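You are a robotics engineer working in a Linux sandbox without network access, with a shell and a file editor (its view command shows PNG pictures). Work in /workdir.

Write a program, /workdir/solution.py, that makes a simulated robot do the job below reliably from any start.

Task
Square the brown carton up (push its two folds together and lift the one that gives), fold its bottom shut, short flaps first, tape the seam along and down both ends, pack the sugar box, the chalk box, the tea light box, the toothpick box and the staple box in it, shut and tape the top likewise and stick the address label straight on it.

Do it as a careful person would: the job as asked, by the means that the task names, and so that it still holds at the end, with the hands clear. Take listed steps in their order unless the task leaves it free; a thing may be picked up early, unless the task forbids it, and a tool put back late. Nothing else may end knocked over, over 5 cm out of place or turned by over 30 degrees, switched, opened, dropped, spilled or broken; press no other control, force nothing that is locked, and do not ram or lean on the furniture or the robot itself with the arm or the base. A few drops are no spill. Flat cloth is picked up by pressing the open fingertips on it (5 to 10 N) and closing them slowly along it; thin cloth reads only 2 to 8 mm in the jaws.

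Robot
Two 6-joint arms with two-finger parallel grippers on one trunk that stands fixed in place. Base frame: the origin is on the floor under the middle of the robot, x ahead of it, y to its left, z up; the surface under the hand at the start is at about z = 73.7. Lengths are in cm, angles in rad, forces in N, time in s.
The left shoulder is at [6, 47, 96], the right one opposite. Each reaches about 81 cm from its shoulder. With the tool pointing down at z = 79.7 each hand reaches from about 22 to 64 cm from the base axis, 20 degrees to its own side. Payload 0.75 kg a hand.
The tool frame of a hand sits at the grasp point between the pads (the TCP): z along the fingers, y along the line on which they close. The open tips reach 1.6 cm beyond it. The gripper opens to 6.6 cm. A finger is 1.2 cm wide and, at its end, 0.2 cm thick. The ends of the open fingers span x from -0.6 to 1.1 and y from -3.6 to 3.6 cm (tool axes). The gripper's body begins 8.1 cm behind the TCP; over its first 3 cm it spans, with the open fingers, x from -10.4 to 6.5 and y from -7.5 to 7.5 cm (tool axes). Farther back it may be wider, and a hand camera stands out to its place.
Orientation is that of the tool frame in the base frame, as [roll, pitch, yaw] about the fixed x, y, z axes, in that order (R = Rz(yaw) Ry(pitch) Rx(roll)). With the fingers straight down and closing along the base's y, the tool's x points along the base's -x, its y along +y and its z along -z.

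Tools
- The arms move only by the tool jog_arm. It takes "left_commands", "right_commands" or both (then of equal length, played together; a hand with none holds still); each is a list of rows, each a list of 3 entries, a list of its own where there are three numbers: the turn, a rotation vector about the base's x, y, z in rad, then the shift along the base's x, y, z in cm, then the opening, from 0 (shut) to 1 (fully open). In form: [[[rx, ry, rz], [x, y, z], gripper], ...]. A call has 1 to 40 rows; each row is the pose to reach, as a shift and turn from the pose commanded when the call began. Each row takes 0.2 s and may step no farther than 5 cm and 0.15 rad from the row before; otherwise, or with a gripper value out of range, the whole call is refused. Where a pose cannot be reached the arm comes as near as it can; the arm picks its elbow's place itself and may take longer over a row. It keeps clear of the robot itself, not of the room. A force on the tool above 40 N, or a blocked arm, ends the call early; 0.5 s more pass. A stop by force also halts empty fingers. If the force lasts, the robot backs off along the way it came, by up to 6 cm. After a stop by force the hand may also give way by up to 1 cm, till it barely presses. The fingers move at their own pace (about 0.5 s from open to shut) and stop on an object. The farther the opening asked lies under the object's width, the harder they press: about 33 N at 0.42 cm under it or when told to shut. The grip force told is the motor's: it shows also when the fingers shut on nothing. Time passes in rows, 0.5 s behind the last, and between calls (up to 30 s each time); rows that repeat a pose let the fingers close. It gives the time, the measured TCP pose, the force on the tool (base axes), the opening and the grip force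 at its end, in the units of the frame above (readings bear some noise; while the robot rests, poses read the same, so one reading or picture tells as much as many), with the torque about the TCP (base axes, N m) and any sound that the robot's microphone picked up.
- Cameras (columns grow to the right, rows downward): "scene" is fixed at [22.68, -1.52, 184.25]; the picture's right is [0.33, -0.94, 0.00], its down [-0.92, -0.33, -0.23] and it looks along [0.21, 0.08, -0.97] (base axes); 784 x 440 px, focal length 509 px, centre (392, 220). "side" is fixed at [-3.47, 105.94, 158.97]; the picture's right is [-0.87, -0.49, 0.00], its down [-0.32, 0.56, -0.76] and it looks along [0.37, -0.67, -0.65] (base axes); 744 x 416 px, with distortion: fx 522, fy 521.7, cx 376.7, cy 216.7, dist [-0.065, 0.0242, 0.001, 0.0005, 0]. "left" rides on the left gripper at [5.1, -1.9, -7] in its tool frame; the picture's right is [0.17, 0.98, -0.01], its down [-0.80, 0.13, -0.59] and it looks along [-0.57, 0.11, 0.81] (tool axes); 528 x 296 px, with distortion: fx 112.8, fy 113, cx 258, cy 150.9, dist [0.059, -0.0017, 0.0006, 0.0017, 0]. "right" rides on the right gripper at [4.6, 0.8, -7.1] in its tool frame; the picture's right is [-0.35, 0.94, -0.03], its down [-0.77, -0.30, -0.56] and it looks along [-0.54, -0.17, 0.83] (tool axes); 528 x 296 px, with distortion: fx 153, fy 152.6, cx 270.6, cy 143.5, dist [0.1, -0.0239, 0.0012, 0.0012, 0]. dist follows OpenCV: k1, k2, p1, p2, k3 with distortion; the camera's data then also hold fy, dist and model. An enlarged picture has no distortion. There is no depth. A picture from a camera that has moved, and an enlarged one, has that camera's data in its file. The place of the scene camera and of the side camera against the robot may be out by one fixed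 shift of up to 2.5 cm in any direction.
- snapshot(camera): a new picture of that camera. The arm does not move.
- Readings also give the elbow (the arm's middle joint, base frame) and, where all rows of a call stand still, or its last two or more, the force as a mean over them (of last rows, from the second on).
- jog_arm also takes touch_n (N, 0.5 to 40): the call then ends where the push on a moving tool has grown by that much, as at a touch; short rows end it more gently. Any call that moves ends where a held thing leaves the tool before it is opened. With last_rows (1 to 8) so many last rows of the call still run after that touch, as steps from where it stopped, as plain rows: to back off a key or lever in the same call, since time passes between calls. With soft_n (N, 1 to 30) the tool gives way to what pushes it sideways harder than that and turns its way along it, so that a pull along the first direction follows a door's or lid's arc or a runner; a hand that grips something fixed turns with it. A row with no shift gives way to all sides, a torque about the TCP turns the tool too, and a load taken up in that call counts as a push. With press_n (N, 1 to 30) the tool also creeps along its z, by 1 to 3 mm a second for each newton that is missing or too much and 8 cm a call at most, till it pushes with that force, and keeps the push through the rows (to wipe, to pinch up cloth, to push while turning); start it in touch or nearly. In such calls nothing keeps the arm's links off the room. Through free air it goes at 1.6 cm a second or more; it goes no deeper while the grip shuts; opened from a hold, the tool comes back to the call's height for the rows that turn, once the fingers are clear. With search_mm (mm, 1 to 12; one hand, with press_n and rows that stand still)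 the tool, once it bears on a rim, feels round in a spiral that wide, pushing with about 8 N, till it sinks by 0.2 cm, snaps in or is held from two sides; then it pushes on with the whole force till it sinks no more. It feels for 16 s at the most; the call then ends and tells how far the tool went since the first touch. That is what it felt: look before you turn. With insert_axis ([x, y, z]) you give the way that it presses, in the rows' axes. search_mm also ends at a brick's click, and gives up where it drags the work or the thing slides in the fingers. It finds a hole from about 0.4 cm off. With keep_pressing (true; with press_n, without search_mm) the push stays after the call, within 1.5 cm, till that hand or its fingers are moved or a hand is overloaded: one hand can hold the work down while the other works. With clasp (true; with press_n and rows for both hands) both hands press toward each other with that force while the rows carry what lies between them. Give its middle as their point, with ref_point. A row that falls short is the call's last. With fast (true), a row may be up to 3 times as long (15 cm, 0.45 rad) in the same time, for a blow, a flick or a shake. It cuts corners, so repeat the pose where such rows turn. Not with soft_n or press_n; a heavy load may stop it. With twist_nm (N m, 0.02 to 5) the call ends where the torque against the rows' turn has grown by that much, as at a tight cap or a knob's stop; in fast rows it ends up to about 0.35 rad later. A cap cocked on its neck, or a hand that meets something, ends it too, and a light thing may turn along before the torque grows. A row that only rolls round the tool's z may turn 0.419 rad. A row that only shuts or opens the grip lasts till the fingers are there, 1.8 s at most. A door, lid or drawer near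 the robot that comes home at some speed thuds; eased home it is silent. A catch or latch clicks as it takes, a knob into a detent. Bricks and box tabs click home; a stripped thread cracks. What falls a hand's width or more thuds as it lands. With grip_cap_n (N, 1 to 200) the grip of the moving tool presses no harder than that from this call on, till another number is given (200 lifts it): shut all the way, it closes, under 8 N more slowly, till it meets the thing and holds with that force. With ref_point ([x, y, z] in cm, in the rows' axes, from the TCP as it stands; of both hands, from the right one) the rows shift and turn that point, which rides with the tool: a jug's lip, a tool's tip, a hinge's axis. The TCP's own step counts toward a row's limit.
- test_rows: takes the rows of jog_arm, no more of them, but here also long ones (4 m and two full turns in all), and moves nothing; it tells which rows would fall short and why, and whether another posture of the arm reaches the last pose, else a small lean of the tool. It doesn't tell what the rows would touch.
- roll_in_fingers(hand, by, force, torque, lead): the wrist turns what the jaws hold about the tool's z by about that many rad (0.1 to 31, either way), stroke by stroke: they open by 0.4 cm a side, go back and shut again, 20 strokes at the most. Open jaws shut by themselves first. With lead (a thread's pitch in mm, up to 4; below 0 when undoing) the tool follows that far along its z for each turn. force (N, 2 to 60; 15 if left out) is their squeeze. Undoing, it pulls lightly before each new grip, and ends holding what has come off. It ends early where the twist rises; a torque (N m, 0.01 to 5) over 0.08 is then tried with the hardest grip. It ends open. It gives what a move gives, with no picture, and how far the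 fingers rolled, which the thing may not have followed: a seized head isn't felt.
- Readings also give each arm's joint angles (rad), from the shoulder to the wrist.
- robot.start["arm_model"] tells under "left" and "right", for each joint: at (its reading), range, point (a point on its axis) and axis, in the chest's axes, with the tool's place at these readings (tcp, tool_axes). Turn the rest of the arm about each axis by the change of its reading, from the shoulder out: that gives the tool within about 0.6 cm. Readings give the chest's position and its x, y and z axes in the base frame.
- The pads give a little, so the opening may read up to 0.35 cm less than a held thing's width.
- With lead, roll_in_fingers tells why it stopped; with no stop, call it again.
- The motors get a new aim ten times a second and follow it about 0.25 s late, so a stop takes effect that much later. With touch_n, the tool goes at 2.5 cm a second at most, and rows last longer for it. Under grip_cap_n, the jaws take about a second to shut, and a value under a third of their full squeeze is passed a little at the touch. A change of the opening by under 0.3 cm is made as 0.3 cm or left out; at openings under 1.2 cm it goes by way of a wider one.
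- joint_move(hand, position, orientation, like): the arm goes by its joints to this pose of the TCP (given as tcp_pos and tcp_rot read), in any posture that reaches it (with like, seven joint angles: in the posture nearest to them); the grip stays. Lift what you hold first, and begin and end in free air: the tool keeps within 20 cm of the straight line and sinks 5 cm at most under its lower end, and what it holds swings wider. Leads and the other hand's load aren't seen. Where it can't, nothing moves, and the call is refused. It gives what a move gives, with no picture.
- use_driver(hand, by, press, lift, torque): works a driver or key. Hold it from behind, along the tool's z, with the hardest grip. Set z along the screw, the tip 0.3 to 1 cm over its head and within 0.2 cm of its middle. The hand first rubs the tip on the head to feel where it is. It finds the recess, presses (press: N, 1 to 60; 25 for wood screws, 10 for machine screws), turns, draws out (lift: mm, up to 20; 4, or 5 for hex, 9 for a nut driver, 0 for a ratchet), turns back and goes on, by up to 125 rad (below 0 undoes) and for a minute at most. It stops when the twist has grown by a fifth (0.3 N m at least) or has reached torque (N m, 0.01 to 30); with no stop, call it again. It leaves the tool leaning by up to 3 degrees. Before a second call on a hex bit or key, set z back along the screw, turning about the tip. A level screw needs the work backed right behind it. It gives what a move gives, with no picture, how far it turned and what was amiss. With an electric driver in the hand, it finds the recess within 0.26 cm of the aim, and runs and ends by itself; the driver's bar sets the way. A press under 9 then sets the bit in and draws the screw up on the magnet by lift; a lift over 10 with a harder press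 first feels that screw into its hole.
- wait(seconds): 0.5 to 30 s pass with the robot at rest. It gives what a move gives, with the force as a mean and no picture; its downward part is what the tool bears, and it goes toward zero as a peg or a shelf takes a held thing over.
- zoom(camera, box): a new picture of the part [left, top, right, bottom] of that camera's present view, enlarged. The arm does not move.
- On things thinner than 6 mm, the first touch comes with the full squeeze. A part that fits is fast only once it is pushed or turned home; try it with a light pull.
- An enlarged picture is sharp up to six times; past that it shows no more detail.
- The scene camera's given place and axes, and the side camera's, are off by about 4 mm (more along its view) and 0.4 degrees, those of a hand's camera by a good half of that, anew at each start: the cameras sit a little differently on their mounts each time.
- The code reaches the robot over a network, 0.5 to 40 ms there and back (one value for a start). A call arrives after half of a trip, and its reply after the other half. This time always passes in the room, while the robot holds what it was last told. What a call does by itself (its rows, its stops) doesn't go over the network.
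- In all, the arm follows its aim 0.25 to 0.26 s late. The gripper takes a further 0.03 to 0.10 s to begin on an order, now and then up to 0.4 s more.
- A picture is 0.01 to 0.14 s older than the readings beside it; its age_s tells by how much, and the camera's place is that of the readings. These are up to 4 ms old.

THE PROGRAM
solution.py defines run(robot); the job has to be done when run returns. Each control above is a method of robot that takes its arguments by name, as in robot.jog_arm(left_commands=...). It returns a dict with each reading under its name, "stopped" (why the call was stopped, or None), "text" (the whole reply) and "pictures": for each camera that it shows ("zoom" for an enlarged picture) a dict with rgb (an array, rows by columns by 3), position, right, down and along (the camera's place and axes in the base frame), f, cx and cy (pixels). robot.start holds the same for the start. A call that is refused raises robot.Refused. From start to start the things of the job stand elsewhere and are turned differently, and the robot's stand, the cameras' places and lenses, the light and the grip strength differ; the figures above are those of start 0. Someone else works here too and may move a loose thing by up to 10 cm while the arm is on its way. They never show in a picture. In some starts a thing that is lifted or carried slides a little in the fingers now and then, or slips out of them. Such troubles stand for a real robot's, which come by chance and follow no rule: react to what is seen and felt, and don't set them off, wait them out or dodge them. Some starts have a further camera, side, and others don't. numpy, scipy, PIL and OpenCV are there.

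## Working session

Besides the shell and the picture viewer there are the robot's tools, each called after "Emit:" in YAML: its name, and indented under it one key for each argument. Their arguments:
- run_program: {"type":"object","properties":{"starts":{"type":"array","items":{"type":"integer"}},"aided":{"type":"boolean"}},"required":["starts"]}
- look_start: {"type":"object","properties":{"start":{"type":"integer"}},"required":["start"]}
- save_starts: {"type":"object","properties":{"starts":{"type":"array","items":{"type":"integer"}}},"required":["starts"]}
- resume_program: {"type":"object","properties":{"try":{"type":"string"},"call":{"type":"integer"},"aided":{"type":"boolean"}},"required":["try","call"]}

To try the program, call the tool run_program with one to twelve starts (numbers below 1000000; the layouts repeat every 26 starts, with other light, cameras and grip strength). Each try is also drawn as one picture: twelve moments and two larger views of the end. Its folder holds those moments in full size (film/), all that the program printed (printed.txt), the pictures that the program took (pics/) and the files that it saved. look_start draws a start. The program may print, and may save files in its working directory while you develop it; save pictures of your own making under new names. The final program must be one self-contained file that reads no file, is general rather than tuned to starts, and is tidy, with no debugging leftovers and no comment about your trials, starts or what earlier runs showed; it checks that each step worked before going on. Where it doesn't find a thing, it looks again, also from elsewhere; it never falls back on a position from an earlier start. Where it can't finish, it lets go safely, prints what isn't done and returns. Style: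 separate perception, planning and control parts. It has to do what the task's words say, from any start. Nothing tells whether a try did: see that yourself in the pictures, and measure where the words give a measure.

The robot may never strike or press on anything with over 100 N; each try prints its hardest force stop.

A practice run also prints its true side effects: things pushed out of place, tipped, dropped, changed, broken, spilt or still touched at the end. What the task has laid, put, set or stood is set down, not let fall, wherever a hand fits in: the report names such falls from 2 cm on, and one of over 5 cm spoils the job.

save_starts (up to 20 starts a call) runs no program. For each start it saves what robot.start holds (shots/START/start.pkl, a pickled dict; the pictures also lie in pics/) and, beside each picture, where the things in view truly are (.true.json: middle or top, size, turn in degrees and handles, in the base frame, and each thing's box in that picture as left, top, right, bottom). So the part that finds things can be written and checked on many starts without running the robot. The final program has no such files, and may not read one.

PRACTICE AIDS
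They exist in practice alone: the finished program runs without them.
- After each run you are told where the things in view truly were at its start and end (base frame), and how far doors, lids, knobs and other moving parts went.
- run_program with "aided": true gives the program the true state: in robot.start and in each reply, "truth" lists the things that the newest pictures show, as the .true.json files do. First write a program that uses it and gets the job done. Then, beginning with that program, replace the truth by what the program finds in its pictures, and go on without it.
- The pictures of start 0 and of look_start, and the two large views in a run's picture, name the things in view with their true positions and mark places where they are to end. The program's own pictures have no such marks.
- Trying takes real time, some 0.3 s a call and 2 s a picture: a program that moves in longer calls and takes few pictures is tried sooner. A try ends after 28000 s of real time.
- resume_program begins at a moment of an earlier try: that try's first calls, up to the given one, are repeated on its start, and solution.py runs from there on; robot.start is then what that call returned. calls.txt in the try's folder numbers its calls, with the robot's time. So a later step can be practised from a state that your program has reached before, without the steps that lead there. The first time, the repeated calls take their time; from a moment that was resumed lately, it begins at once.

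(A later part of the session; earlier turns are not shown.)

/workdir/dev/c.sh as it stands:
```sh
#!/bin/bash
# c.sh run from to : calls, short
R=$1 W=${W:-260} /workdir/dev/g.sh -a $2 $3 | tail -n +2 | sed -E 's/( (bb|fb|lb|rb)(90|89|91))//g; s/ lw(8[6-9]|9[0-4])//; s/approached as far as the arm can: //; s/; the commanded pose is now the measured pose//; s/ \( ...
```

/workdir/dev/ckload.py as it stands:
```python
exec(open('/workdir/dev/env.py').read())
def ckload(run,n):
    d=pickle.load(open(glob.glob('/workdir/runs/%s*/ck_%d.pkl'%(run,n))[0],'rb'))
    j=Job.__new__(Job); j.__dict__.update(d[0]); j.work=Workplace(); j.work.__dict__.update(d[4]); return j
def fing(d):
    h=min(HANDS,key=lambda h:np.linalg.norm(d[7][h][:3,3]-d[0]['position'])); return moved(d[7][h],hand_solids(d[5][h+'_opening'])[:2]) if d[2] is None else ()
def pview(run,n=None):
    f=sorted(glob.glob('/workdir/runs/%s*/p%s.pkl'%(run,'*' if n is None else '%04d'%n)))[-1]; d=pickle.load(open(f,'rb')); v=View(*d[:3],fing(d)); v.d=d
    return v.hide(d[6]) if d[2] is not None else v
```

View /workdir/view/a.png

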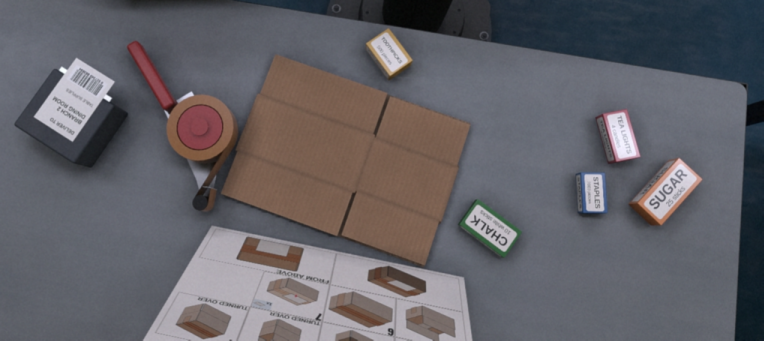

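```bash
cd /workdir && cat dev/reachmap.py dev/ed.py; cat src/52_job_tape.py
```

```text
exec(open('/workdir/dev/ckload.py').read())
j=ckload('141_start1012',477); w=j.work; w.sign=[]
name='chalk box'; h=BOXES[name][0][2]
up=moved(w.bench('packing',j.foot),carton_panels((0,0,-SPLAY,0),False))
w.carton=up if sys.argv[1]=='up' else [apply(place(42,5,w.table,0),FLAT_CARTON)]
ys=range(24,-9,-4)
print(sys.argv[1],'  '.join('%3d'%y for y in ys))
for x in range(76,47,-4):
    row=[]
    for y in ys:
        s=''
        for yaw in (0,45,90,135):
            w.boxes={name:place(x,y,w.table+h/2,yaw)}
            if next(box_grasps(w,name,BOX_PITCHES),None) is not None: s+='g'
            else:
                try: s+='r' if raking(w,name) else 'd' if dragging(w,name,False) else ''
                except Halt: s+='.'
        row.append(s)
    print(x,' '.join(row),flush=True)
import re
def sub(f,*pairs):
    f='/workdir/'+(f if '/' in f else 'src/%s.py'%f); s=open(f).read()
    for a,b in pairs:
        assert a in s,a
        s=s.replace(a,b)
    open(f,'w').write(s)
def redef(f,text):
    """replace (or append) each top-level def or method in text"""
    f='/workdir/'+(f if '/' in f else 'src/%s.py'%f); s=open(f).read(); ind='    ' if text.lstrip('\n').startswith('    ') else ''
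    for part in re.split(r'\n(?=%sdef )'%ind,'\n'+text.strip('\n'))[1:]:
        name=re.match(r'\s*def (\w+)',part)[1]; part=part.rstrip('\n')+'\n'
        m=re.search(r'^%sdef %s\(.*\n(?:\n*%s    .*\n)*'%(ind,name,ind),s,re.M)
        s=s[:m.start()]+part+s[m.end():] if m else s+('\n' if ind else '\n\n')+part
    open(f,'w').write(s)
def undef(f,*names):
    f='/workdir/'+(f if '/' in f else 'src/%s.py'%f); s=open(f).read()
    for name in names:
        m=re.search(r'\n+^( *)def %s\(.*\n(?:\n*\1    .*\n)*'%name,s,re.M); s=s[:m.start()]+'\n'+s[m.end():]
    open(f,'w').write(s)

    # Handling the tape gun

    def holds_gun(self):
        return 1.6 < self.arms.opening("right") < 3.1

    def hold_gun(self, grip):
        """Notes the tool's pose in the frame of the gun that it holds."""
        self.gun_hold = grip
        self.arms.burden["right"], self.arms.contact["right"] = gun_burden(grip), apply(inv(grip), ROLLER)

    def slide_gun(self, goals):
        """Slides the lying gun to the first of the goals to which its way is free, with another grip after each failure.

        False if there is no such way, or if sliding keeps failing and the gun can be lifted instead.
        """
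        arms, work = self.arms, self.work
        paths = list(islice((path for goal in islice(goals, 20) for path in gun_slides(work, goal)), self.failed_slides + 1))
        if not paths or self.failed_slides > 1 and free_to_lift(work, work.gun, 0.2, LIFTING_TORQUE):
            self.failed_slides = 0
            return False
        path, arms.gap["right"] = paths[-1], GUN_GAP
        self.failed_slides += 1
        self.travel(right=path)
        arms.settle("right")
        check(arms.descend("right", raised(path[1], 0.8), 4), "the fingers came down on the tape gun")
        arms.bear("right", 12, 0.7 + max(0, arms.overshoot("right")[2]))
        arms.go("right", gap=0, hold=4, grip_cap_n=15)
        check(self.holds_gun(), "the fingers missed the tape gun")
        arms.go("right", [raised(T, arms.aim["right"][2, 3] - path[1][2, 3]) for T in path[1:-1]], speed=5, turn=15)
        arms.go("right", gap=GUN_GAP, hold=2)
        arms.go("right", path[-1], grip_cap_n=200)
        self.failed_slides = 0
        return True

    def free_gun(self):
        """Slides the gun to where it can be lifted, if it lies hemmed in or too far off. True if it was slid."""
        work = self.work
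        return not free_to_lift(work, work.gun, 0.2, LIFTING_TORQUE) and self.slide_gun(gun_spots(work, work.gun))

    def reach_for_gun(self):
        """Brings the right fingers down beside the gun's handle. Returns the path that lifts the gun, or None if it lies elsewhere."""
        arms, work = self.arms, self.work
        self.locate_gun()
        if self.free_gun():
            return None
        path = gun_lift(work, work.gun) or gun_lift(work, work.gun, HOLDING_TORQUE)
        check(path, "the tape gun is out of reach")
        arms.gap["right"] = GUN_GAP
        self.travel(right=[backed(path[0], 8), *path])
        arms.settle("right")
        seen = fit_lying_gun(self.sight.from_hand("right"), work.gun)
        if seen is None or apart(seen, work.gun) > 2:
            return None
        path = [pose((apply(seen, GUN_GRIP) - apply(work.gun, GUN_GRIP)) / 2) @ T for T in path]
        if arms.descend("right", [backed(path[0], 6), backed(path[0], 1.8)], 6):
            return path
        arms.go("right", backed(path[0], 8))
        return None

    def lift_gun(self):
        arms = self.arms
        path = first(filter(None, (self.reach_for_gun() for _ in range(5))), "the tape gun is not where it was seen")
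        arms.go("right", path[0], speed=6)
        arms.go("right", gap=0, hold=4, grip_cap_n=15)
        check(self.holds_gun(), "the tape gun's handle was missed")
        path = inward_lift(self.work, self.work.gun, path)
        self.work.gun, self.gun_seat = None, TAPING_HOLD
        self.hold_gun(TAPING_HOLD)
        arms.go("right", path[1:], speed=8)
        check(self.holds_gun(), "the tape gun has slipped out")

    def take_gun(self):
        """Lifts the tape gun and lets it swing in the fingers till it hangs across them."""
        self.lift_gun()
        self.travel(right=[aloft(25, 20)], load=dangling_load(self.arms.aim["right"]))
        self.travel(right=[aloft(25, 90), aloft(25, 140)])
        self.arms.go("right", aloft(25, 137), hold=3)
        self.arms.go("right", hold=2, grip_cap_n=200)

    def held_gun(self):
        return self.arms.pose("right") @ inv(self.gun_hold)

    def roller(self):
        return apply(inv(self.carton) @ self.held_gun(), ROLLER)

    def see_held_gun(self):
        """Finds how the gun sits in the fingers now."""
        check(self.holds_gun(), "the tape gun has slipped out")
        hold = fit_held_gun(self.sight.look(moved(self.held_gun(), GUN_BLOCKS)), self.arms.pose("right"), self.gun_seat)
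        if hold is not None:
            self.hold_gun(hold)

    def lay_gun(self, room):
        """Lays the gun that hangs from the fingers on the table, near its home but outside some room."""
        spot = first(gun_spots(self.work, self.gun_home, room), "there is no free place for the tape gun")
        arms, path = self.arms, gun_lift(self.work, spot)[::-1]
        self.hold_gun(gun_grip(25))
        self.travel(right=path, load=gun_load(self.gun_hold) + dangling_load(arms.aim["right"]))
        arms.go("right", path[1], speed=8)
        arms.burden["right"], arms.contact["right"] = (0.0, TIP), TIP
        with suppress(Halt):
            arms.go("right", [path[2], raised(path[3], 0.4)], speed=6, grip_cap_n=12)
        if arms.overshoot("right")[2] > 0.8:
            arms.go("right", raised(arms.pose("right"), 0.3), speed=4)
        self.work.gun, self.gun_hold = spot, None
        arms.go("right", gap=GUN_GAP, hold=3)
        arms.go("right", backed(arms.aim["right"], 8), grip_cap_n=200)
        self.park()

    def move_gun(self, room=()):
        self.lift_gun()
        self.lay_gun(room)

    def put_gun(self, room=()):
        self.travel(right=[aloft(25, 90)])
        self.travel(right=[aloft(25, 20)])
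        self.lay_gun(room)

    # Taping

    def taping(self, *points):
        return [self.carton @ gun @ self.gun_hold for gun in rolled(*points)]

    def roll(self, *points, push=0 * Z, speed=8):
        """Moves the gun through the points. True if tape was heard to come off the roll."""
        self.arms.go("right", self.taping(*points), push=self.carton[:3, :3] @ push, speed=speed, turn=20)
        return "rip" in self.arms.heard()

    def stick(self, points, inward, force, spare=0):
        """Feeds the roller in till it bears and the tape takes, and rolls it through the points.

        So many last points are spare, for when no tape has run till then. Returns the point where the roller ends.
        """
        def pressed(point):
            return np.add(point, [*(depth * inward[1:]), 0, 0])

        arms, way = self.arms, self.carton[:3, :3] @ inward
        depth, taken, heard = -0.7, False, []
        while True:
            check(depth < 3, "the tape gun's roller found no hold")
            taken |= self.roll(pressed(points[0]), push=force * inward, speed=3) or arms.force("right") @ way < -9
            slack = arms.overshoot("right") @ way
            depth += max(0.3, slack)
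            if slack < (0.3 if taken else -1.2):
                break
        needed = len(points) - spare - 2
        for start, end in zip(points, points[1:]):
            heard.append(self.roll(pressed(start), pressed(end), push=1.1 * force * inward, speed=2.5))
            depth += np.clip(arms.overshoot("right") @ way, 0, 0.7) + 0.3 * (not heard[-1])
            if len(heard) > needed and sum(heard) >= needed:
                return end
        raise Halt("the tape did not stick")

    def roll_along(self, start, end):
        self.roll((start, ON_LID + 0.8, 10, 0), speed=3)
        self.stick([(y, ON_LID, 10, 0) for y in np.linspace(start, end, 4)], -Z, 8)

    def press_lid(self, aside):
        self.arms.go("left", [lid_hold(self.carton, up, aside) for up in (3, 0)], push=0 * Z, speed=8)
        self.arms.go("left", push=-18 * Z)
        self.arms.bear("left", 15)

    def tape_first_half(self):
        """Holds the long flaps shut while it tapes up the first end and along to the middle of the seam."""
        self.see_carton(FOLDED)
        arms, carton, leg = self.arms, self.carton, first_leg(self.work, self.carton, self.gun_hold, 1.0, HOLDING_TORQUE)
        check(leg, "the tape gun has no room at the carton's first end")
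        above, (down, away) = (-17, 14, -35, leg[0][3]), seam_hold(carton)
        arms.gap["left"] = FULL_OPENING
        self.travel(left=down + away, right=self.taping(above, leg[0]))
        arms.go("left", down[2], push=-8 * Z, speed=6)
        arms.go("left", down[3], push=-18 * Z, speed=3)
        self.roll(above, np.add(leg[0], [-2.5, 3, 0, 0]))
        self.see_carton(SHUT)
        check(abs(apply(inv(self.carton), arms.tip("left"))[0]) < 2.8, "the fingers do not hold both long flaps")
        self.see_held_gun()
        check(travel_time(self.gun_hold, TAPING_HOLD, 2.2, 20) < 1, "the tape gun has slid in the fingers")
        self.gun_seat = pose(self.gun_hold[:3, 3], TAPING_HOLD[:3, :3])
        self.roll(np.add(leg[0], [-1.5, 0.3, 0, 0]))
        top = self.stick(leg + [np.add(leg[-1], [0, up, -2.5 * up, 0]) for up in (1, 2, 3)], Y, 5, 3)
        self.roll(np.add(top, [-0.8, -0.5, 0, 0]), speed=3)
        self.roll(np.add(top, [-0.8, 0, 0, 0]), (-ON_WALL - 0.5, 7, -30, 0), (-8.5, ON_LID + 1.2, 10, 0))
        self.see_held_gun()
        self.roll_along(-8.5, -0.5)
        self.roll((self.roller()[1], ON_LID + 1.8, 10, 0))
        arms.go("left", away[0], push=0 * Z, speed=6)
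        with suppress(FellShort):
            arms.go("left", away[-1])

    def tape_second_half(self):
        """Brings the carton to where the gun reaches its second end, tapes on and down that end, and tears the tape off."""
        arms, middle = self.arms, self.roller()[1] + 1
        self.travel(left=[self.carton @ wall_push(7, 14), self.carton @ wall_push(0), lid_hold(self.carton, 0)])
        for _ in range(3):
            goal = finishing_place(self.work, self.carton, self.gun_hold, at_a_pinch=True)
            if goal is not None:
                self.push_carton(goal)
            leg = last_leg(self.work, self.carton, self.gun_hold, 0.2 if goal is None else 0.8, HOLDING_TORQUE)
            if leg or goal is None:
                break
        check(leg, "the carton could not be pushed into the tape gun's reach")
        self.press_lid(5.8)
        self.roll_along(middle, 9.8)
        arms.go("left", lid_hold(self.carton, 2), push=0 * Z, speed=6)
        arms.shift("left", self.carton[:3, :3] @ [3, -4, 1])
        self.roll(*leg[:3])
        self.press_lid(2)
        self.see_held_gun()
        self.roll(leg[2])
        self.stick([*np.linspace(*leg[3:], 3), np.add(leg[-1], [0, -0.6, 0, 0])], -Y, 5, 1)
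        with suppress(FellShort):
            self.roll(np.add(leg[-1], [1, 0.6, 0, 0]), speed=4)
        arms.go("left", lid_hold(self.carton, 2, 2), push=0 * Z, speed=6)
        arms.go("left", lid_hold(self.carton, 20, 12))
        self.park("left")
        arms.go("right", tearing_off(arms.aim["right"], self.carton), speed=8)
        arms.draw_in("right")

    def tape_seam(self):
        self.see_carton(FOLDED)
        for _ in range(3):
            start = first(starting_places(self.work, self.carton), "there is no place where the carton can be taped")
            if start is self.carton:
                break
            self.slide_carton(start, FOLDED)
        self.take_gun()
        self.tape_first_half()
        self.tape_second_half()
        self.travel(right=[aloft(25, 90)])
        self.see_carton(SHUT)

    def tape(self, room):
        """Tapes the seam and lays the gun down, outside the room that the next step needs."""
        for _ in range(2):
            self.persist(self.tape_seam, tries=CARRYING_TRIES)
            self.persist(lambda: self.holds_gun() and self.put_gun(room()), self.locate_gun)
            self.see_carton(SHUT)
            if tape_contrast(self.sight.look(self.work.carton), self.carton) > 0.06:
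                return
        raise Halt("no tape shows on the seam")
```

```bash
cd /workdir && awk '/^#5[6-9][0-9] |^#6[0-9][0-9] /||!/^#/' runs/152_start1052/log.txt | tail -62 | cut -c1-190
```

```text
#572 r [ 56.5  -5.1 103.5] e [-0.  -0.2  1.1] F [-2 -2 11] o 2.2 | bt90 fb90 ft90 lb90 lt90 lw90 rt90 C[60.1 -0.4 78.3] -38 90
#573 r [ 54.6  -3.6 103.5] e [ 0.6 -0.7  1.5] F [5 1 7] o 2.2 | bt90 fb90 ft90 lb90 lt90 lw90 rt90 C[60.1 -0.4 78.3] -38 90
  !573  heard: rip
#574 r [ 51.9  -1.5 103.5] e [ 0.6 -0.7  1.5] F [5 2 8] o 2.2 | bt90 fb90 ft90 lb90 lt90 lw90 rt90 C[60.1 -0.4 78.3] -38 90
  !574  heard: rip
#575 r [ 49.4   0.6 103.6] e [ 0.7 -0.7  1.5] F [4 2 7] o 2.2 | bt90 fb90 ft90 lb90 lt90 lw90 rt90 C[60.1 -0.4 78.3] -38 90
  !575  heard: rip
------RRR
#576 l [53.7  2.3 86. ] e [-0.2  0.2 -0.2] F [ 0 -1 -4] o 0.0 | bt90 fb90 ft90 lb90 lt90 lw90 rt90 C[60.1 -0.4 78.3] -38 90
#577 l [59.1  2.4 87.3] e [0.2 0.3 0.1] F [-6  4  2] o 0.0 | bt90 fb90 ft90 lb90 lt90 lw90 rt90 C[60.1 -0.4 78.3] -38 90
#578 r [32.  15.4 86.9] e [-0.1 -0.2 -0.5] F [ 0 -1 -2] o 2.2 | bt90 fb90 ft90 lb90 lt90 lw90 rt90 C[60.1 -0.4 78.3] -38 90
  !578  heard: rip
#579 l [54.4 -3.1 84.4] e [-0.2  0.   0.2] F [1 0 2] o 0.0 | bt90 fb90 ft90 lb90 lt90 lw90 rt90 C[60.1 -0.4 78.3] -38 90
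#580 l [54.3 -3.  83.8] e [-0.2  0.1 -0.3] F [ 3 -1 10] o 0.0 | bt90 fb90 ft90 lb90 lt90 lw90 rt90 C[60.1 -0.4 78.3] -38 90
#581 l [54.3 -3.1 83.9] e [-0.2  0.   0. ] F [-1  2 13] o 0.0 | bt90 fb90 ft90 lb90 lt90 lw90 rt90 C[60.1 -0.4 78.3] -38 90
#582 l [54.3 -3.1 84. ] e [-0.2  0.   0.2] F [-3  3 14] o 0.0 | bt90 fb90 ft90 lb90 lt90 lw90 rt90 C[60.1 -0.4 78.3] -38 90
#584 r [32.1 15.3 86.9] e [ 0.1 -0.3 -0.5] F [ 0  1 -1] o 2.2 | bt90 fb90 ft90 lb90 lt90 lw90 C[60.1 -0.4 78.3] -38 90
#585 r [33.1 14.8 86.9] e [ 0.9 -0.6 -0.5] F [-2  3 -3] o 2.2 | bt90 fb90 ft90 lb90 lt90 lw90 C[60.1 -0.4 78.3] -38 90
  !585  heard: rip
#586 r [32.9 14.6 86.6] e [ 0.  -0.3 -0.9] F [-2  7 -6] o 2.2 | bt90 fb90 ft90 lb90 lt90 lw90 C[60.1 -0.4 78.3] -38 90
#587 r [33.1 14.6 85.6] e [-0.1 -0.1 -0.2] F [-6 -2  0] o 2.2 | bt90 fb90 ft90 lb90 lt90 lw90 C[60.1 -0.4 78.3] -38 90
  !587  heard: rip
#588 r [33.1 14.6 84. ] e [-0.1 -0.1 -0.2] F [-6 -1  0] o 2.2 | bt90 fb90 ft90 lb90 lt90 lw90 C[60.1 -0.4 78.3] -38 90
  !588  heard: rip
r-RR
#589 r [31.8 15.4 84.1] e [-0.2 -0.2 -0.7] F [ 0 -2 -5] o 2.2 | bt90 fb90 ft90 lb90 lt90 lw90 C[60.1 -0.4 78.3] -38 90
#590 l [54.2 -3.1 85.9] e [-0.3  0.  -0.2] F [ 0  0 -4] o 0.0 | bt90 fb90 ft90 lb90 lt90 lw90 C[60.1 -0.4 78.3] -38 90
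#591 l [ 52.9  11.1 104.2] e [0.  0.2 0.1] F [ 7 -4  0] o 0.0 | bt90 fb90 ft90 lb90 lt90 lw90 C[60.1 -0.4 78.3] -38 90
#592 l [ 10.   76.1 106. ] e [ 0.   0.1 -0. ] F [1 5 1] o 0.0 | bt90 fb90 ft90 lb90 lt90 lw90 C[60.1 -0.4 78.3] -38 90
#593 r [44.3  6.2 98.3] e [ 0.  -0.1 -0.6] F [ 2  0 -5] o 2.2 | bt90 fb90 ft90 lb90 lt90 lw90 C[60.1 -0.4 78.3] -38 90
  !593  heard: snap
#594 r [43.9  5.3 95.8] e [ 0.1 -0.2 -0.2] F [ 0  2 -2] o 2.2 | bt90 fb90 ft90 lb90 lt90 lw90 C[60.1 -0.4 78.3] -38 90
#595 r [46.9  1.7 90.7] e [  3.5  33.  -25. ] F [-1 -2 -1] o 2.2 | bb90 bt90 ft90 lb90 lt90 lw90 C[60.3 -0.6 78.3] -37 90
  !595 stopped in row 5 (right hand): the force on the tool passed its limit at 40 N (the reading
#596 | bb90 bt90 ft90 lb90 lt90 lw90 C[60.3 -0.6 78.3] -37 90
Trying again: stopped in row 5 (right hand): the force on the tool passed its limit at 40 N (the readings are from after the stop).
#597 l [ 10.1  76.1 105.8] e [ 0.1  0.  -0.1] F [ 0 -3 -2] o 0.0 r [46.7  1.7 90.3] e [-0.  0.  0.] F [ 0  0 -4] o 2.2 | bb90 bt90 ft90 lb90 lt90 lw90 C[60.3 -0.6 78.3] -37 90
#598 r [43.7 -2.3 91. ] e [-0.  -0.1 -0.4] F [ 3  4 -9] o 2.2 | bb90 bt90 ft90 lb90 lt90 lw90 C[60.3 -0.6 78.3] -37 90
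#599 r [ 43.5 -31.2 115.1] e [ 0.1  0.1 -0.6] F [ 5  2 -5] o 2.2 | bt90 lt90 C[60.3 -0.6 78.3] -37 90
#600 r [ 42.3 -31.9 106.6] e [-0.  0.  0.] F [-4 -2 -7] o 2.2 | bb90 bt90 ft90 lt90 lw90 C[60.3 -0.6 78.3] -37 90
#601 r [ 61.5 -37.8  99.8] e [-0.  -0.1 -0.3] F [-8  0 -5] o 2.2 | bb90 bt90 fb90 ft90 lt90 C[60.3 -0.6 78.3] -37 90
#602 r [ 61.2 -37.8  85.7] e [-0.3 -0.1 -0.4] F [ 1  0 -2] o 2.2 | bb90 bt90 fb90 ft90 lt90 C[60.3 -0.6 78.3] -37 90
#603 r [ 59.6 -35.8  74.5] e [ 0.3 -0.4  0.3] F [-9 -2  4] o 2.2 | bb90 bt90 fb90 ft90 lb90 C[60.3 -0.6 78.3] -37 90
#604 r [ 59.5 -35.4  74.2] e [ 0.1 -0.   0.1] F [-7 -1  0] o 4.8 | bb90 bt90 fb90 ft90 lb90 C[60.3 -0.6 78.3] -37 90
#605 r [ 58.8 -36.7  82. ] e [ 0.1  0.  -0.1] F [ 7  1 -2] o 4.8 | bb90 bt90 fb90 ft90 lt90 C[60.3 -0.6 78.3] -37 90
#606 r [ 10. -76. 106.] e [-0. -0.  0.] F [ 1 -4  2] o 4.8 |  C[60.3 -0.6 78.3] -37 90
Trying again: the right hand cannot get at the carton's end.
#608 l [ 10.2  76.2 105.4] e [ 0.2  0.1 -0.4] F [-1 -3 -3] o 0.0 r [ 10. -76. 106.] e [-0.  0. -0.] F [ 1 -4  0] o 4.8 |  C[60.3 -0.6 78.3] -37 90
#609 r [  9.9 -76.  106. ] e [-0.1  0.  -0. ] F [ 1 -3  0] o 6.6 |  C[60.3 -0.6 78.3] -37 90
Trying again: the right hand cannot get at the carton's end.
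#611 l [ 10.4  76.3 105. ] e [ 0.2  0.1 -0.4] F [-1 -3 -3] o 0.0 r [  9.9 -76.  106. ] e [-0.1 -0.  -0. ] F [ 0 -3  2] o 6.6 |  C[60.3 -0.6 78.3] -37 90
#612 r [  9.9 -76.  106. ] e [-0.1 -0.  -0. ] F [ 0 -3  2] o 6.6 |  C[60.3 -0.6 78.3] -37 90
Trying again: the right hand cannot get at the carton's end.
#614 l [ 10.6  76.4 104.7] e [ 0.2  0.1 -0.3] F [-1 -4 -3] o 0.0 r [  9.9 -76.  106. ] e [0. 0. 0.] F [ 0 -4  2] o 6.6 |  C[60.3 -0.6 78.3] -37 90
#615 r [  9.9 -76.  106. ] e [0. 0. 0.] F [ 1 -4  2] o 6.6 |  C[60.3 -0.6 78.3] -37 90
Trying again: the right hand cannot get at the carton's end.
#617 l [ 10.7  76.6 104.5] e [ 0.1  0.2 -0.2] F [ 0 -4 -2] o 0.0 r [  9.9 -76.  106. ] e [0. 0. 0.] F [ 1 -4  2] o 6.6 |  C[60.3 -0.6 78.3] -37 90
#618 r [  9.9 -76.  106. ] e [0. 0. 0.] F [ 0 -3  2] o 6.6 |  C[60.3 -0.6 78.3] -37 90
Trying again: the right hand cannot get at the carton's end.
#620 l [ 10.8  76.9 104.5] e [ 0.1  0.3 -0. ] F [-1 -5 -2] o 0.0 r [  9.9 -76.  106. ] e [0. 0. 0.] F [ 1 -4  3] o 6.6 |  C[60.3 -0.6 78.3] -37 90
#621 r [  9.9 -76.  106. ] e [0. 0. 0.] F [ 1 -4  3] o 6.6 |  C[60.3 -0.6 78.3] -37 90
FAIL [('steps', 2821), ('tape_top', 2591), ('tape', 2433), ('persist', 1714), ('tape_seam', 2423), ('slide_carton', 2065), ('both', 30)] <run_path>.Halt: the right hand cannot get at the car
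```

```bash
cd /workdir && cat src/32_plan_tape.py; grep -n "def draw_in" -A16 src/40_arms.py; dev/c.sh 152_start1052 593 596 | cut -c1-400
```

```text
GUN_GRIP, GUN_GAP, GUN_WEIGHT, GUN_BALANCE = np.array([4.3, 0.0, -0.4]), 4.8, 3.0, np.array([12.0, 1.0, 0.0])
TAPING_HOLD = pose([5.2, 0, 0], tool_axes([cos(100), 0, -sin(100)], -X))
ON_WALL, ON_LID = HALF_LENGTH + BOARD + ROLLER_RADIUS, LID + ROLLER_RADIUS


def gun_grip(angle, yaw=0, aside=0.0):
    """The tool's pose in the gun's frame, with the fingers at an angle to the way from the handle to the roller."""
    return pose(GUN_GRIP + 0.15 * aside * Y, rot(X, -7 * aside) @ rot(Z, yaw) @ tool_axes([cos(angle), 0, -sin(angle)], -X))


def gun_lift(work, gun, torque=LIFTING_TORQUE):
    """The right hand's path from the handle of the lying gun up to where the gun hangs free; None if it is out of reach."""
    def path(aside, angle, yaw):
        grip, hanging = gun @ gun_grip(angle, yaw, aside), raised(gun @ pose(3 * aside * Y) @ gun_grip(60, yaw), 12)
        return [grip, blend(grip, hanging, 0.5), hanging, raised(hanging, 14)]

    paths = [path(*how) for how in product((0, 1, -1, 1.8, -1.8), (80, 60), (0, 6, -6, 12, -12))]
    paths = [path
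             for path in paths if reachable("right", path, (GUN_WEIGHT / 2, TIP), torque=torque - 0.3) and handy("right", path[0])
             and reachable("right", path[-1:], gun_burden(gun_grip(25)), torque=torque)]
    return max(paths, key=lambda path: min(0.9, clearance(path[:3], GUN_GAP, work.solids("gun", "table"))), default=None)


def free_to_lift(work, gun, room=0.8, torque=10.2):
    """Whether the right hand has the room and the strength to take a gun that lies so."""
    path = gun_lift(work, gun, torque)
    return bool(path) and clearance(path, GUN_GAP, work.solids("gun", "table")) > room


def aloft(bearing, pitch):
    """The right hand high over the table, pitched up from pointing down toward its bracket's bearing."""
    return pose([42, -32, 106 + pitch / 9], rot(Z, bearing) @ rot(Y, -pitch) @ DOWN)


def rolling(y, z, lean, skew=0):
    """The gun in the carton's frame, its roller over the seam and its handle leaning toward +y."""
    return at([0, y, z], rot(Y, skew) @ rot(X, -lean) @ np.column_stack([-Z, -Y, -X]), ROLLER)


def rolled(*points):
    """Poses of the gun, in fine steps, through points that each give y, z, lean and skew."""
    steps = [np.linspace(a, b, int(abs(b[2] - a[2]) / 9) + 2)[1:] for a, b in zip(points, points[1:])]
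    return [rolling(*point) for point in np.vstack([points[:1], *steps])]


def first_leg(work, carton, hold, room, torque):
    """Points up the end wall at which the tape begins, with the gun as square to it as may be; None if the hand lacks the room."""
    for lean, skew in product((-80, -66, -61), (0, 7, 14)):
        leg = [(-ON_WALL, 2.5 + up, max(-80, lean - 2.5 * up), skew) for up in (0, 1.8, 3.5)]
        guns = [carton @ pose(-back * Y) @ rolling(*point) for point in leg for back in (0, 1.8)]
        if apply(guns[0], GUN_ROLL)[:, 2].min() > work.table + 0.7 \
                and reachable("right", [gun @ hold for gun in guns], gun_burden(hold), torque=torque) \
                and clearance([gun @ hold for gun in guns], 2.0, work.solids("carton", "table", "gun"), gun_load(hold)) > room:
            return leg
    return None


def seam_hold(carton):
    """The open left hand's path down till a fingertip is on each long flap, near the seam's end, and its path away."""
    def paths(yaw):
        held = at([0, 7.5, LID], rot(Z, yaw) @ tool_axes([0, -1, -1], -Z), [-0.6, 0, 1.6])
        return [[carton @ pose([0, y, up]) @ held for y, up in way]
                for way in (((0, 10), (0, 5), (0, 2), (0, -0.4)), np.linspace((0, 1.5), (8, 12), 5))]

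    return max(map(paths, (-22, -26, -30, -14, -6)), key=lambda ways: min(0.06, best_margin("left", ways[0] + ways[1])))


def wall_push(out, up=0.0):
    """The open left hand with its fingertips at the end wall."""
    return at([0, HALF_LENGTH + BOARD + out, up + 1.5], tool_axes([0, -sin(28), -cos(28)], Z), [-0.6, 0, 1.6])


def lid_hold(carton, up, aside=5.8):
    """The shut left hand on the far long flap, leaning away from the seam and, the farther off the carton is, toward its shoulder."""
    slant = np.interp(np.linalg.norm((carton[:3, 3] - SHOULDER["left"])[:2]), [69, 75], [34, 48])
    R = rot(Y, 23 + slant / 2) @ tool_axes([0, -sin(slant), -cos(slant)],
                                           Z) @ rot(Z, 27)  # on edge: a flat fingertip cuts into the card
    return carton @ at([aside, 1 + aside, LID + up], R, [1.1, 0, 1.6])


def gun_burden(hold):
    return GUN_WEIGHT, apply(inv(hold), GUN_BALANCE)


def gun_load(hold):
    return [apply(inv(hold), lattice(GUN_BLOCKS, 3))]


def dangling_load(tool):
    """The points, in the tool's frame, of a gun that may have swung straight down from the fingers."""
    return [lattice([block(4, 4, (-20.5, 0))], 4) @ tool[:3, :3]]


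def crowds_bench(work, gun, spare=0.0):
    """Whether the lying gun, or the hand that takes it, would meet the carton at its bench."""
    return distance(apply(gun, lattice(GUN_BLOCKS, 2.5)), round_bench(work, 0)) < 2 + spare \
        or distance(apply(gun, [GUN_GRIP]), round_bench(work, 0)) < 11 + 2 * spare


def gun_spots(work, home, room=()):
    """Free places, the nearest to a home first, where the gun can lie and be taken again."""
    points, blocks = lattice(GUN_BLOCKS, 2.5), work.solids("gun", "table")
    options = sorted(product(range(-24, 19, 2), range(-36, 13, 2), range(-60, 61, 12)),
                     key=lambda how: np.hypot(*how[:2]) + abs(how[2]) / 8)
    for x, y, turn in options:
        spot = pose([x, y, 0]) @ home @ GUN_MIDDLE @ place(0, 0, 0, turn) @ inv(GUN_MIDDLE)
        if distance(apply(spot, points), blocks) > 0.8 and distance(apply(spot, points), work.carton + list(room)) > 1.5 \
                and work.bears(moved(spot, [GUN_ROLL, GUN_ROLLER])) and free_to_lift(work, spot) \
                and clearance(gun_lift(work, spot), GUN_GAP, work.carton) > 2.5:
            yield spot


def tearing_off(tool, carton):
    """The right hand's way up from the carton's second end and back over it, on which the outstretched arm need not rise."""
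    wrist = apply(tool, -HAND_LENGTH * Z)
    path = [pose(wrist, rot(carton[:3, 1], -angle)) @ pose(-wrist) @ tool for angle in range(8, 41, 8)]
    return path + [swung("right", path[-1], -by * carton[:3, 1]) for by in (5, 10, 15)]


def last_leg(work, carton, hold, room, torque):
    """Points from over the seam's end round the edge and down the end wall; None if the hand lacks the room or the strength."""
    for skew, lean in product((4, 8, 12, 16), (96, 91, 86)):
        leg = [(11, ON_LID + 1.2, 14, 0), (13.6, 7.2, 60, skew), (ON_WALL + 1, 5, lean, skew), (ON_WALL, 5, lean, skew),
               (ON_WALL, 1.8, lean, skew)]
        path = [carton @ rolling(*point) @ hold for point in [(-1, ON_LID, 10, 0), *leg]]
        if clearance([raised(path[-1], -0.6)], 2.0, work.solids("carton", "gun"), gun_load(hold)) > room \
                and reachable("right", path, gun_burden(hold), torque=torque):
            return leg
    return None


def finishing_place(work, carton, hold, at_a_pinch=False):
    """The nearest place to which the carton can be pushed so that the gun reaches down its second end; None if there is none."""
    def workable(goal):
        return distance(apply(goal, body), others) > 1.2 and clearance([lid_hold(goal, 0)], 0.0, others) > 1 \
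            and reachable("left", [lid_hold(goal, 3), lid_hold(goal, -2, 2)]) \
            and reachable("right", [pivoting("right", goal, 0, 2.5, 4, 50, 12)], margin=0.1)

    body, others = lattice([block(8, 11, LID)], 3), work.solids("carton", "table", "gun")
    goals = [carton @ pose(rot(Z, curve * far / 2) @ (-far * Y), rot(Z, curve * far))
             for curve, far in product((0, -0.3, 0.3, -0.6, 0.6), range(2, 39))]
    limits = [(1.5, 10.2), (1.5, 10.5), (1.5, 10.8)] + at_a_pinch * [(0.9, 10.8), (0.9, HOLDING_TORQUE)]
    return next((goal for limit, goal in product(limits, filter(workable, goals)) if last_leg(work, goal, hold, *limit)), None)


def starting_places(work, carton):
    """Places for the carton, the handiest first, at which the tape can be begun and from which it can be finished."""
    def grid(ys, xs, yaws):
        return [place(x, y, carton[2, 3], yaw) for y, x, yaw in product(ys, xs, yaws)]

    def free(T):
        return distance(apply(T, body), work.solids("carton", "table")) > 1.5 and work.bears([drum(T[:2, 3], 4.5, (0,))])

    body = lattice([block(8, 11, LID)], 3)
    places = sorted(grid((1, 3.3, 5.6, 8), (36.8, 38.5), (45, 40, 35, 52, 59)), key=lambda T: apart(T, carton)) \
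        + grid(range(-5, 9, 2), (40.5, 42.5), (45, 40, 35, 52)) + grid(range(10, 25, 2), (37, 34), (45, 40, 35, 30))
    for T in chain([carton], filter(free, places)):
        room, torque = (1.5, 10.75) if T is carton else (2.5, LIFTING_TORQUE)
        if first_leg(work, T, TAPING_HOLD, room, torque) and finishing_place(work, T, TAPING_HOLD) is not None:
            yield T


def inward_lift(work, gun, path):
    """The lifting path with the gun nearly level and, as far as the table under it is free, slanting away from the table's edge."""
    points, blocks = apply(gun, lattice(GUN_BLOCKS, 2.5)), work.solids("gun", "table")
    drifts = sorted((far * rot(Z, bearing) @ X for far, bearing in product((14, 10, 6, 3), range(-75, 76, 15))),
                    key=lambda drift: -drift[0])
    drifts = [drift for drift in drifts
              if all(distance(points + share * drift, blocks) > min(1.5, distance(points, blocks)) for share in (0.2, 0.5, 1))]
    for drift, tilt in product(drifts + [0 * X], (20, 0)):
        slanted = [pose(share * drift) @ T @ nudged(0, 0, 0, 0, tilt * min(1, 3 * share), 0)
                   for T, share in zip(path, (0, 0.1, 0.4, 1))]
        steps = [blend(A, B, share) for A, B in zip(slanted, slanted[1:]) for share in (0.25, 0.5, 0.75, 1)]
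        if reachable("right", steps, gun_burden(gun_grip(30)), 0.22, 10) and clearance(slanted[1:], 2.0, blocks) > 1.5:
            return slanted
    return path


def gun_tracks(work, goal):
    """Free ways over the table, the straightest first, along which the gun can slide to a goal."""
    points, blocks, shares = lattice(GUN_BLOCKS, 2.5), work.solids("gun", "table"), np.linspace(0, 1, 13)
    straight = [blend(work.gun @ GUN_MIDDLE, goal @ GUN_MIDDLE, share) @ inv(GUN_MIDDLE) for share in shares]
    for bulge in sorted(product(range(-12, 13, 4), range(-12, 13, 4), [0]), key=np.linalg.norm):
        track = [pose(np.multiply(bulge, 4 * share * (1 - share))) @ T for share, T in zip(shares, straight)]
        rooms = [distance(apply(T, points), blocks) for T in track]
        if min(rooms) > min(1.2, rooms[0], rooms[-1]) - 0.1 and work.bears([apply(track[6], GUN_HUB)]):
            yield track


def gun_slides(work, goal):
    """The paths, best first, on which the right hand slides the gun to a goal, by its handle or by the boss on its hub."""
    by_handle = [gun_grip(angle, 0, aside) for aside, angle in product((0, 1, -1), (80, 60))]
    by_boss = [at(GUN_BOSS - 0.35 * Z, rot(Z, turn) @ rot(Y, -pitch) @ DOWN, TIP + pitch / 35 * X)
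               for pitch, turn in product((0, 10, 20), range(0, 360, 30))]
    for (margin, holds), track in product(((0.15, by_handle + by_boss), (0.02, by_handle)), islice(gun_tracks(work, goal), 4)):
        for hold in holds:
            path = [backed(track[0] @ hold, 7), *(T @ hold for T in track), backed(track[-1] @ hold, 7)]
            if reachable("right", path, margin=margin) and clearance(path, GUN_GAP, work.solids("gun", "table")) > 0.6:
                yield path
184:    def draw_in(self, hand):
185-        """Bends the elbow of an arm that is stretched too far to lift its burden."""
186-        route = [self.joints(hand)]
187-        while shoulder_torque(hand, route[-1], self.burden[hand]) > LIFTING_TORQUE:
188-            route.append(route[-1] + [0, 0, 0.03, 0, 0, 0])
189-        if route[1:]:
190-            self.follow(**{hand: route})
191-
192-    def settle(self, *hands, within=0.2, tries=3):
193-        """Corrects the commands of hands till they read what is aimed at, unless something holds them off."""
194-        for _ in range(tries):
195-            errors = {hand: self.tip(hand) - apply(self.aim[hand], TIP) for hand in hands}
196-            off = [hand for hand, error in errors.items() if np.linalg.norm(error) > within and self.force(hand) @ unit(error) < 9]
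197-            if not off:
198-                return
199-            for hand in off:
200-                q = self.joints(hand)
#593 r [44.3 6.2 98.3] e [0 -.1 -.6] F [2 0 -5] o 2.2 | bt90 ft90 lt90 C[60.1 -.4 78.3] -38 90
 !593 heard: snap
#594 r [43.9 5.3 95.8] e [.1 -.2 -.2] F [0 2 -2] o 2.2 | bt90 ft90 lt90 C[60.1 -.4 78.3] -38 90
#595 r [46.9 1.7 90.7] e [3.5 33 -25] F [-1 -2 -1] o 2.2 | bt90 ft90 lt90 C[60.3 -.6 78.3] -37 90
 !595 stopped in row 5 (right hand): the force on the tool passed its limit at 40 N (the reading
#596 | bt90 ft90 lt90 C[60.3 -.6 78.3] -37 90
Trying again: stopped in row 5 (right hand): the force on the tool passed its limit at 40 N (the readings are from after the stop).
```

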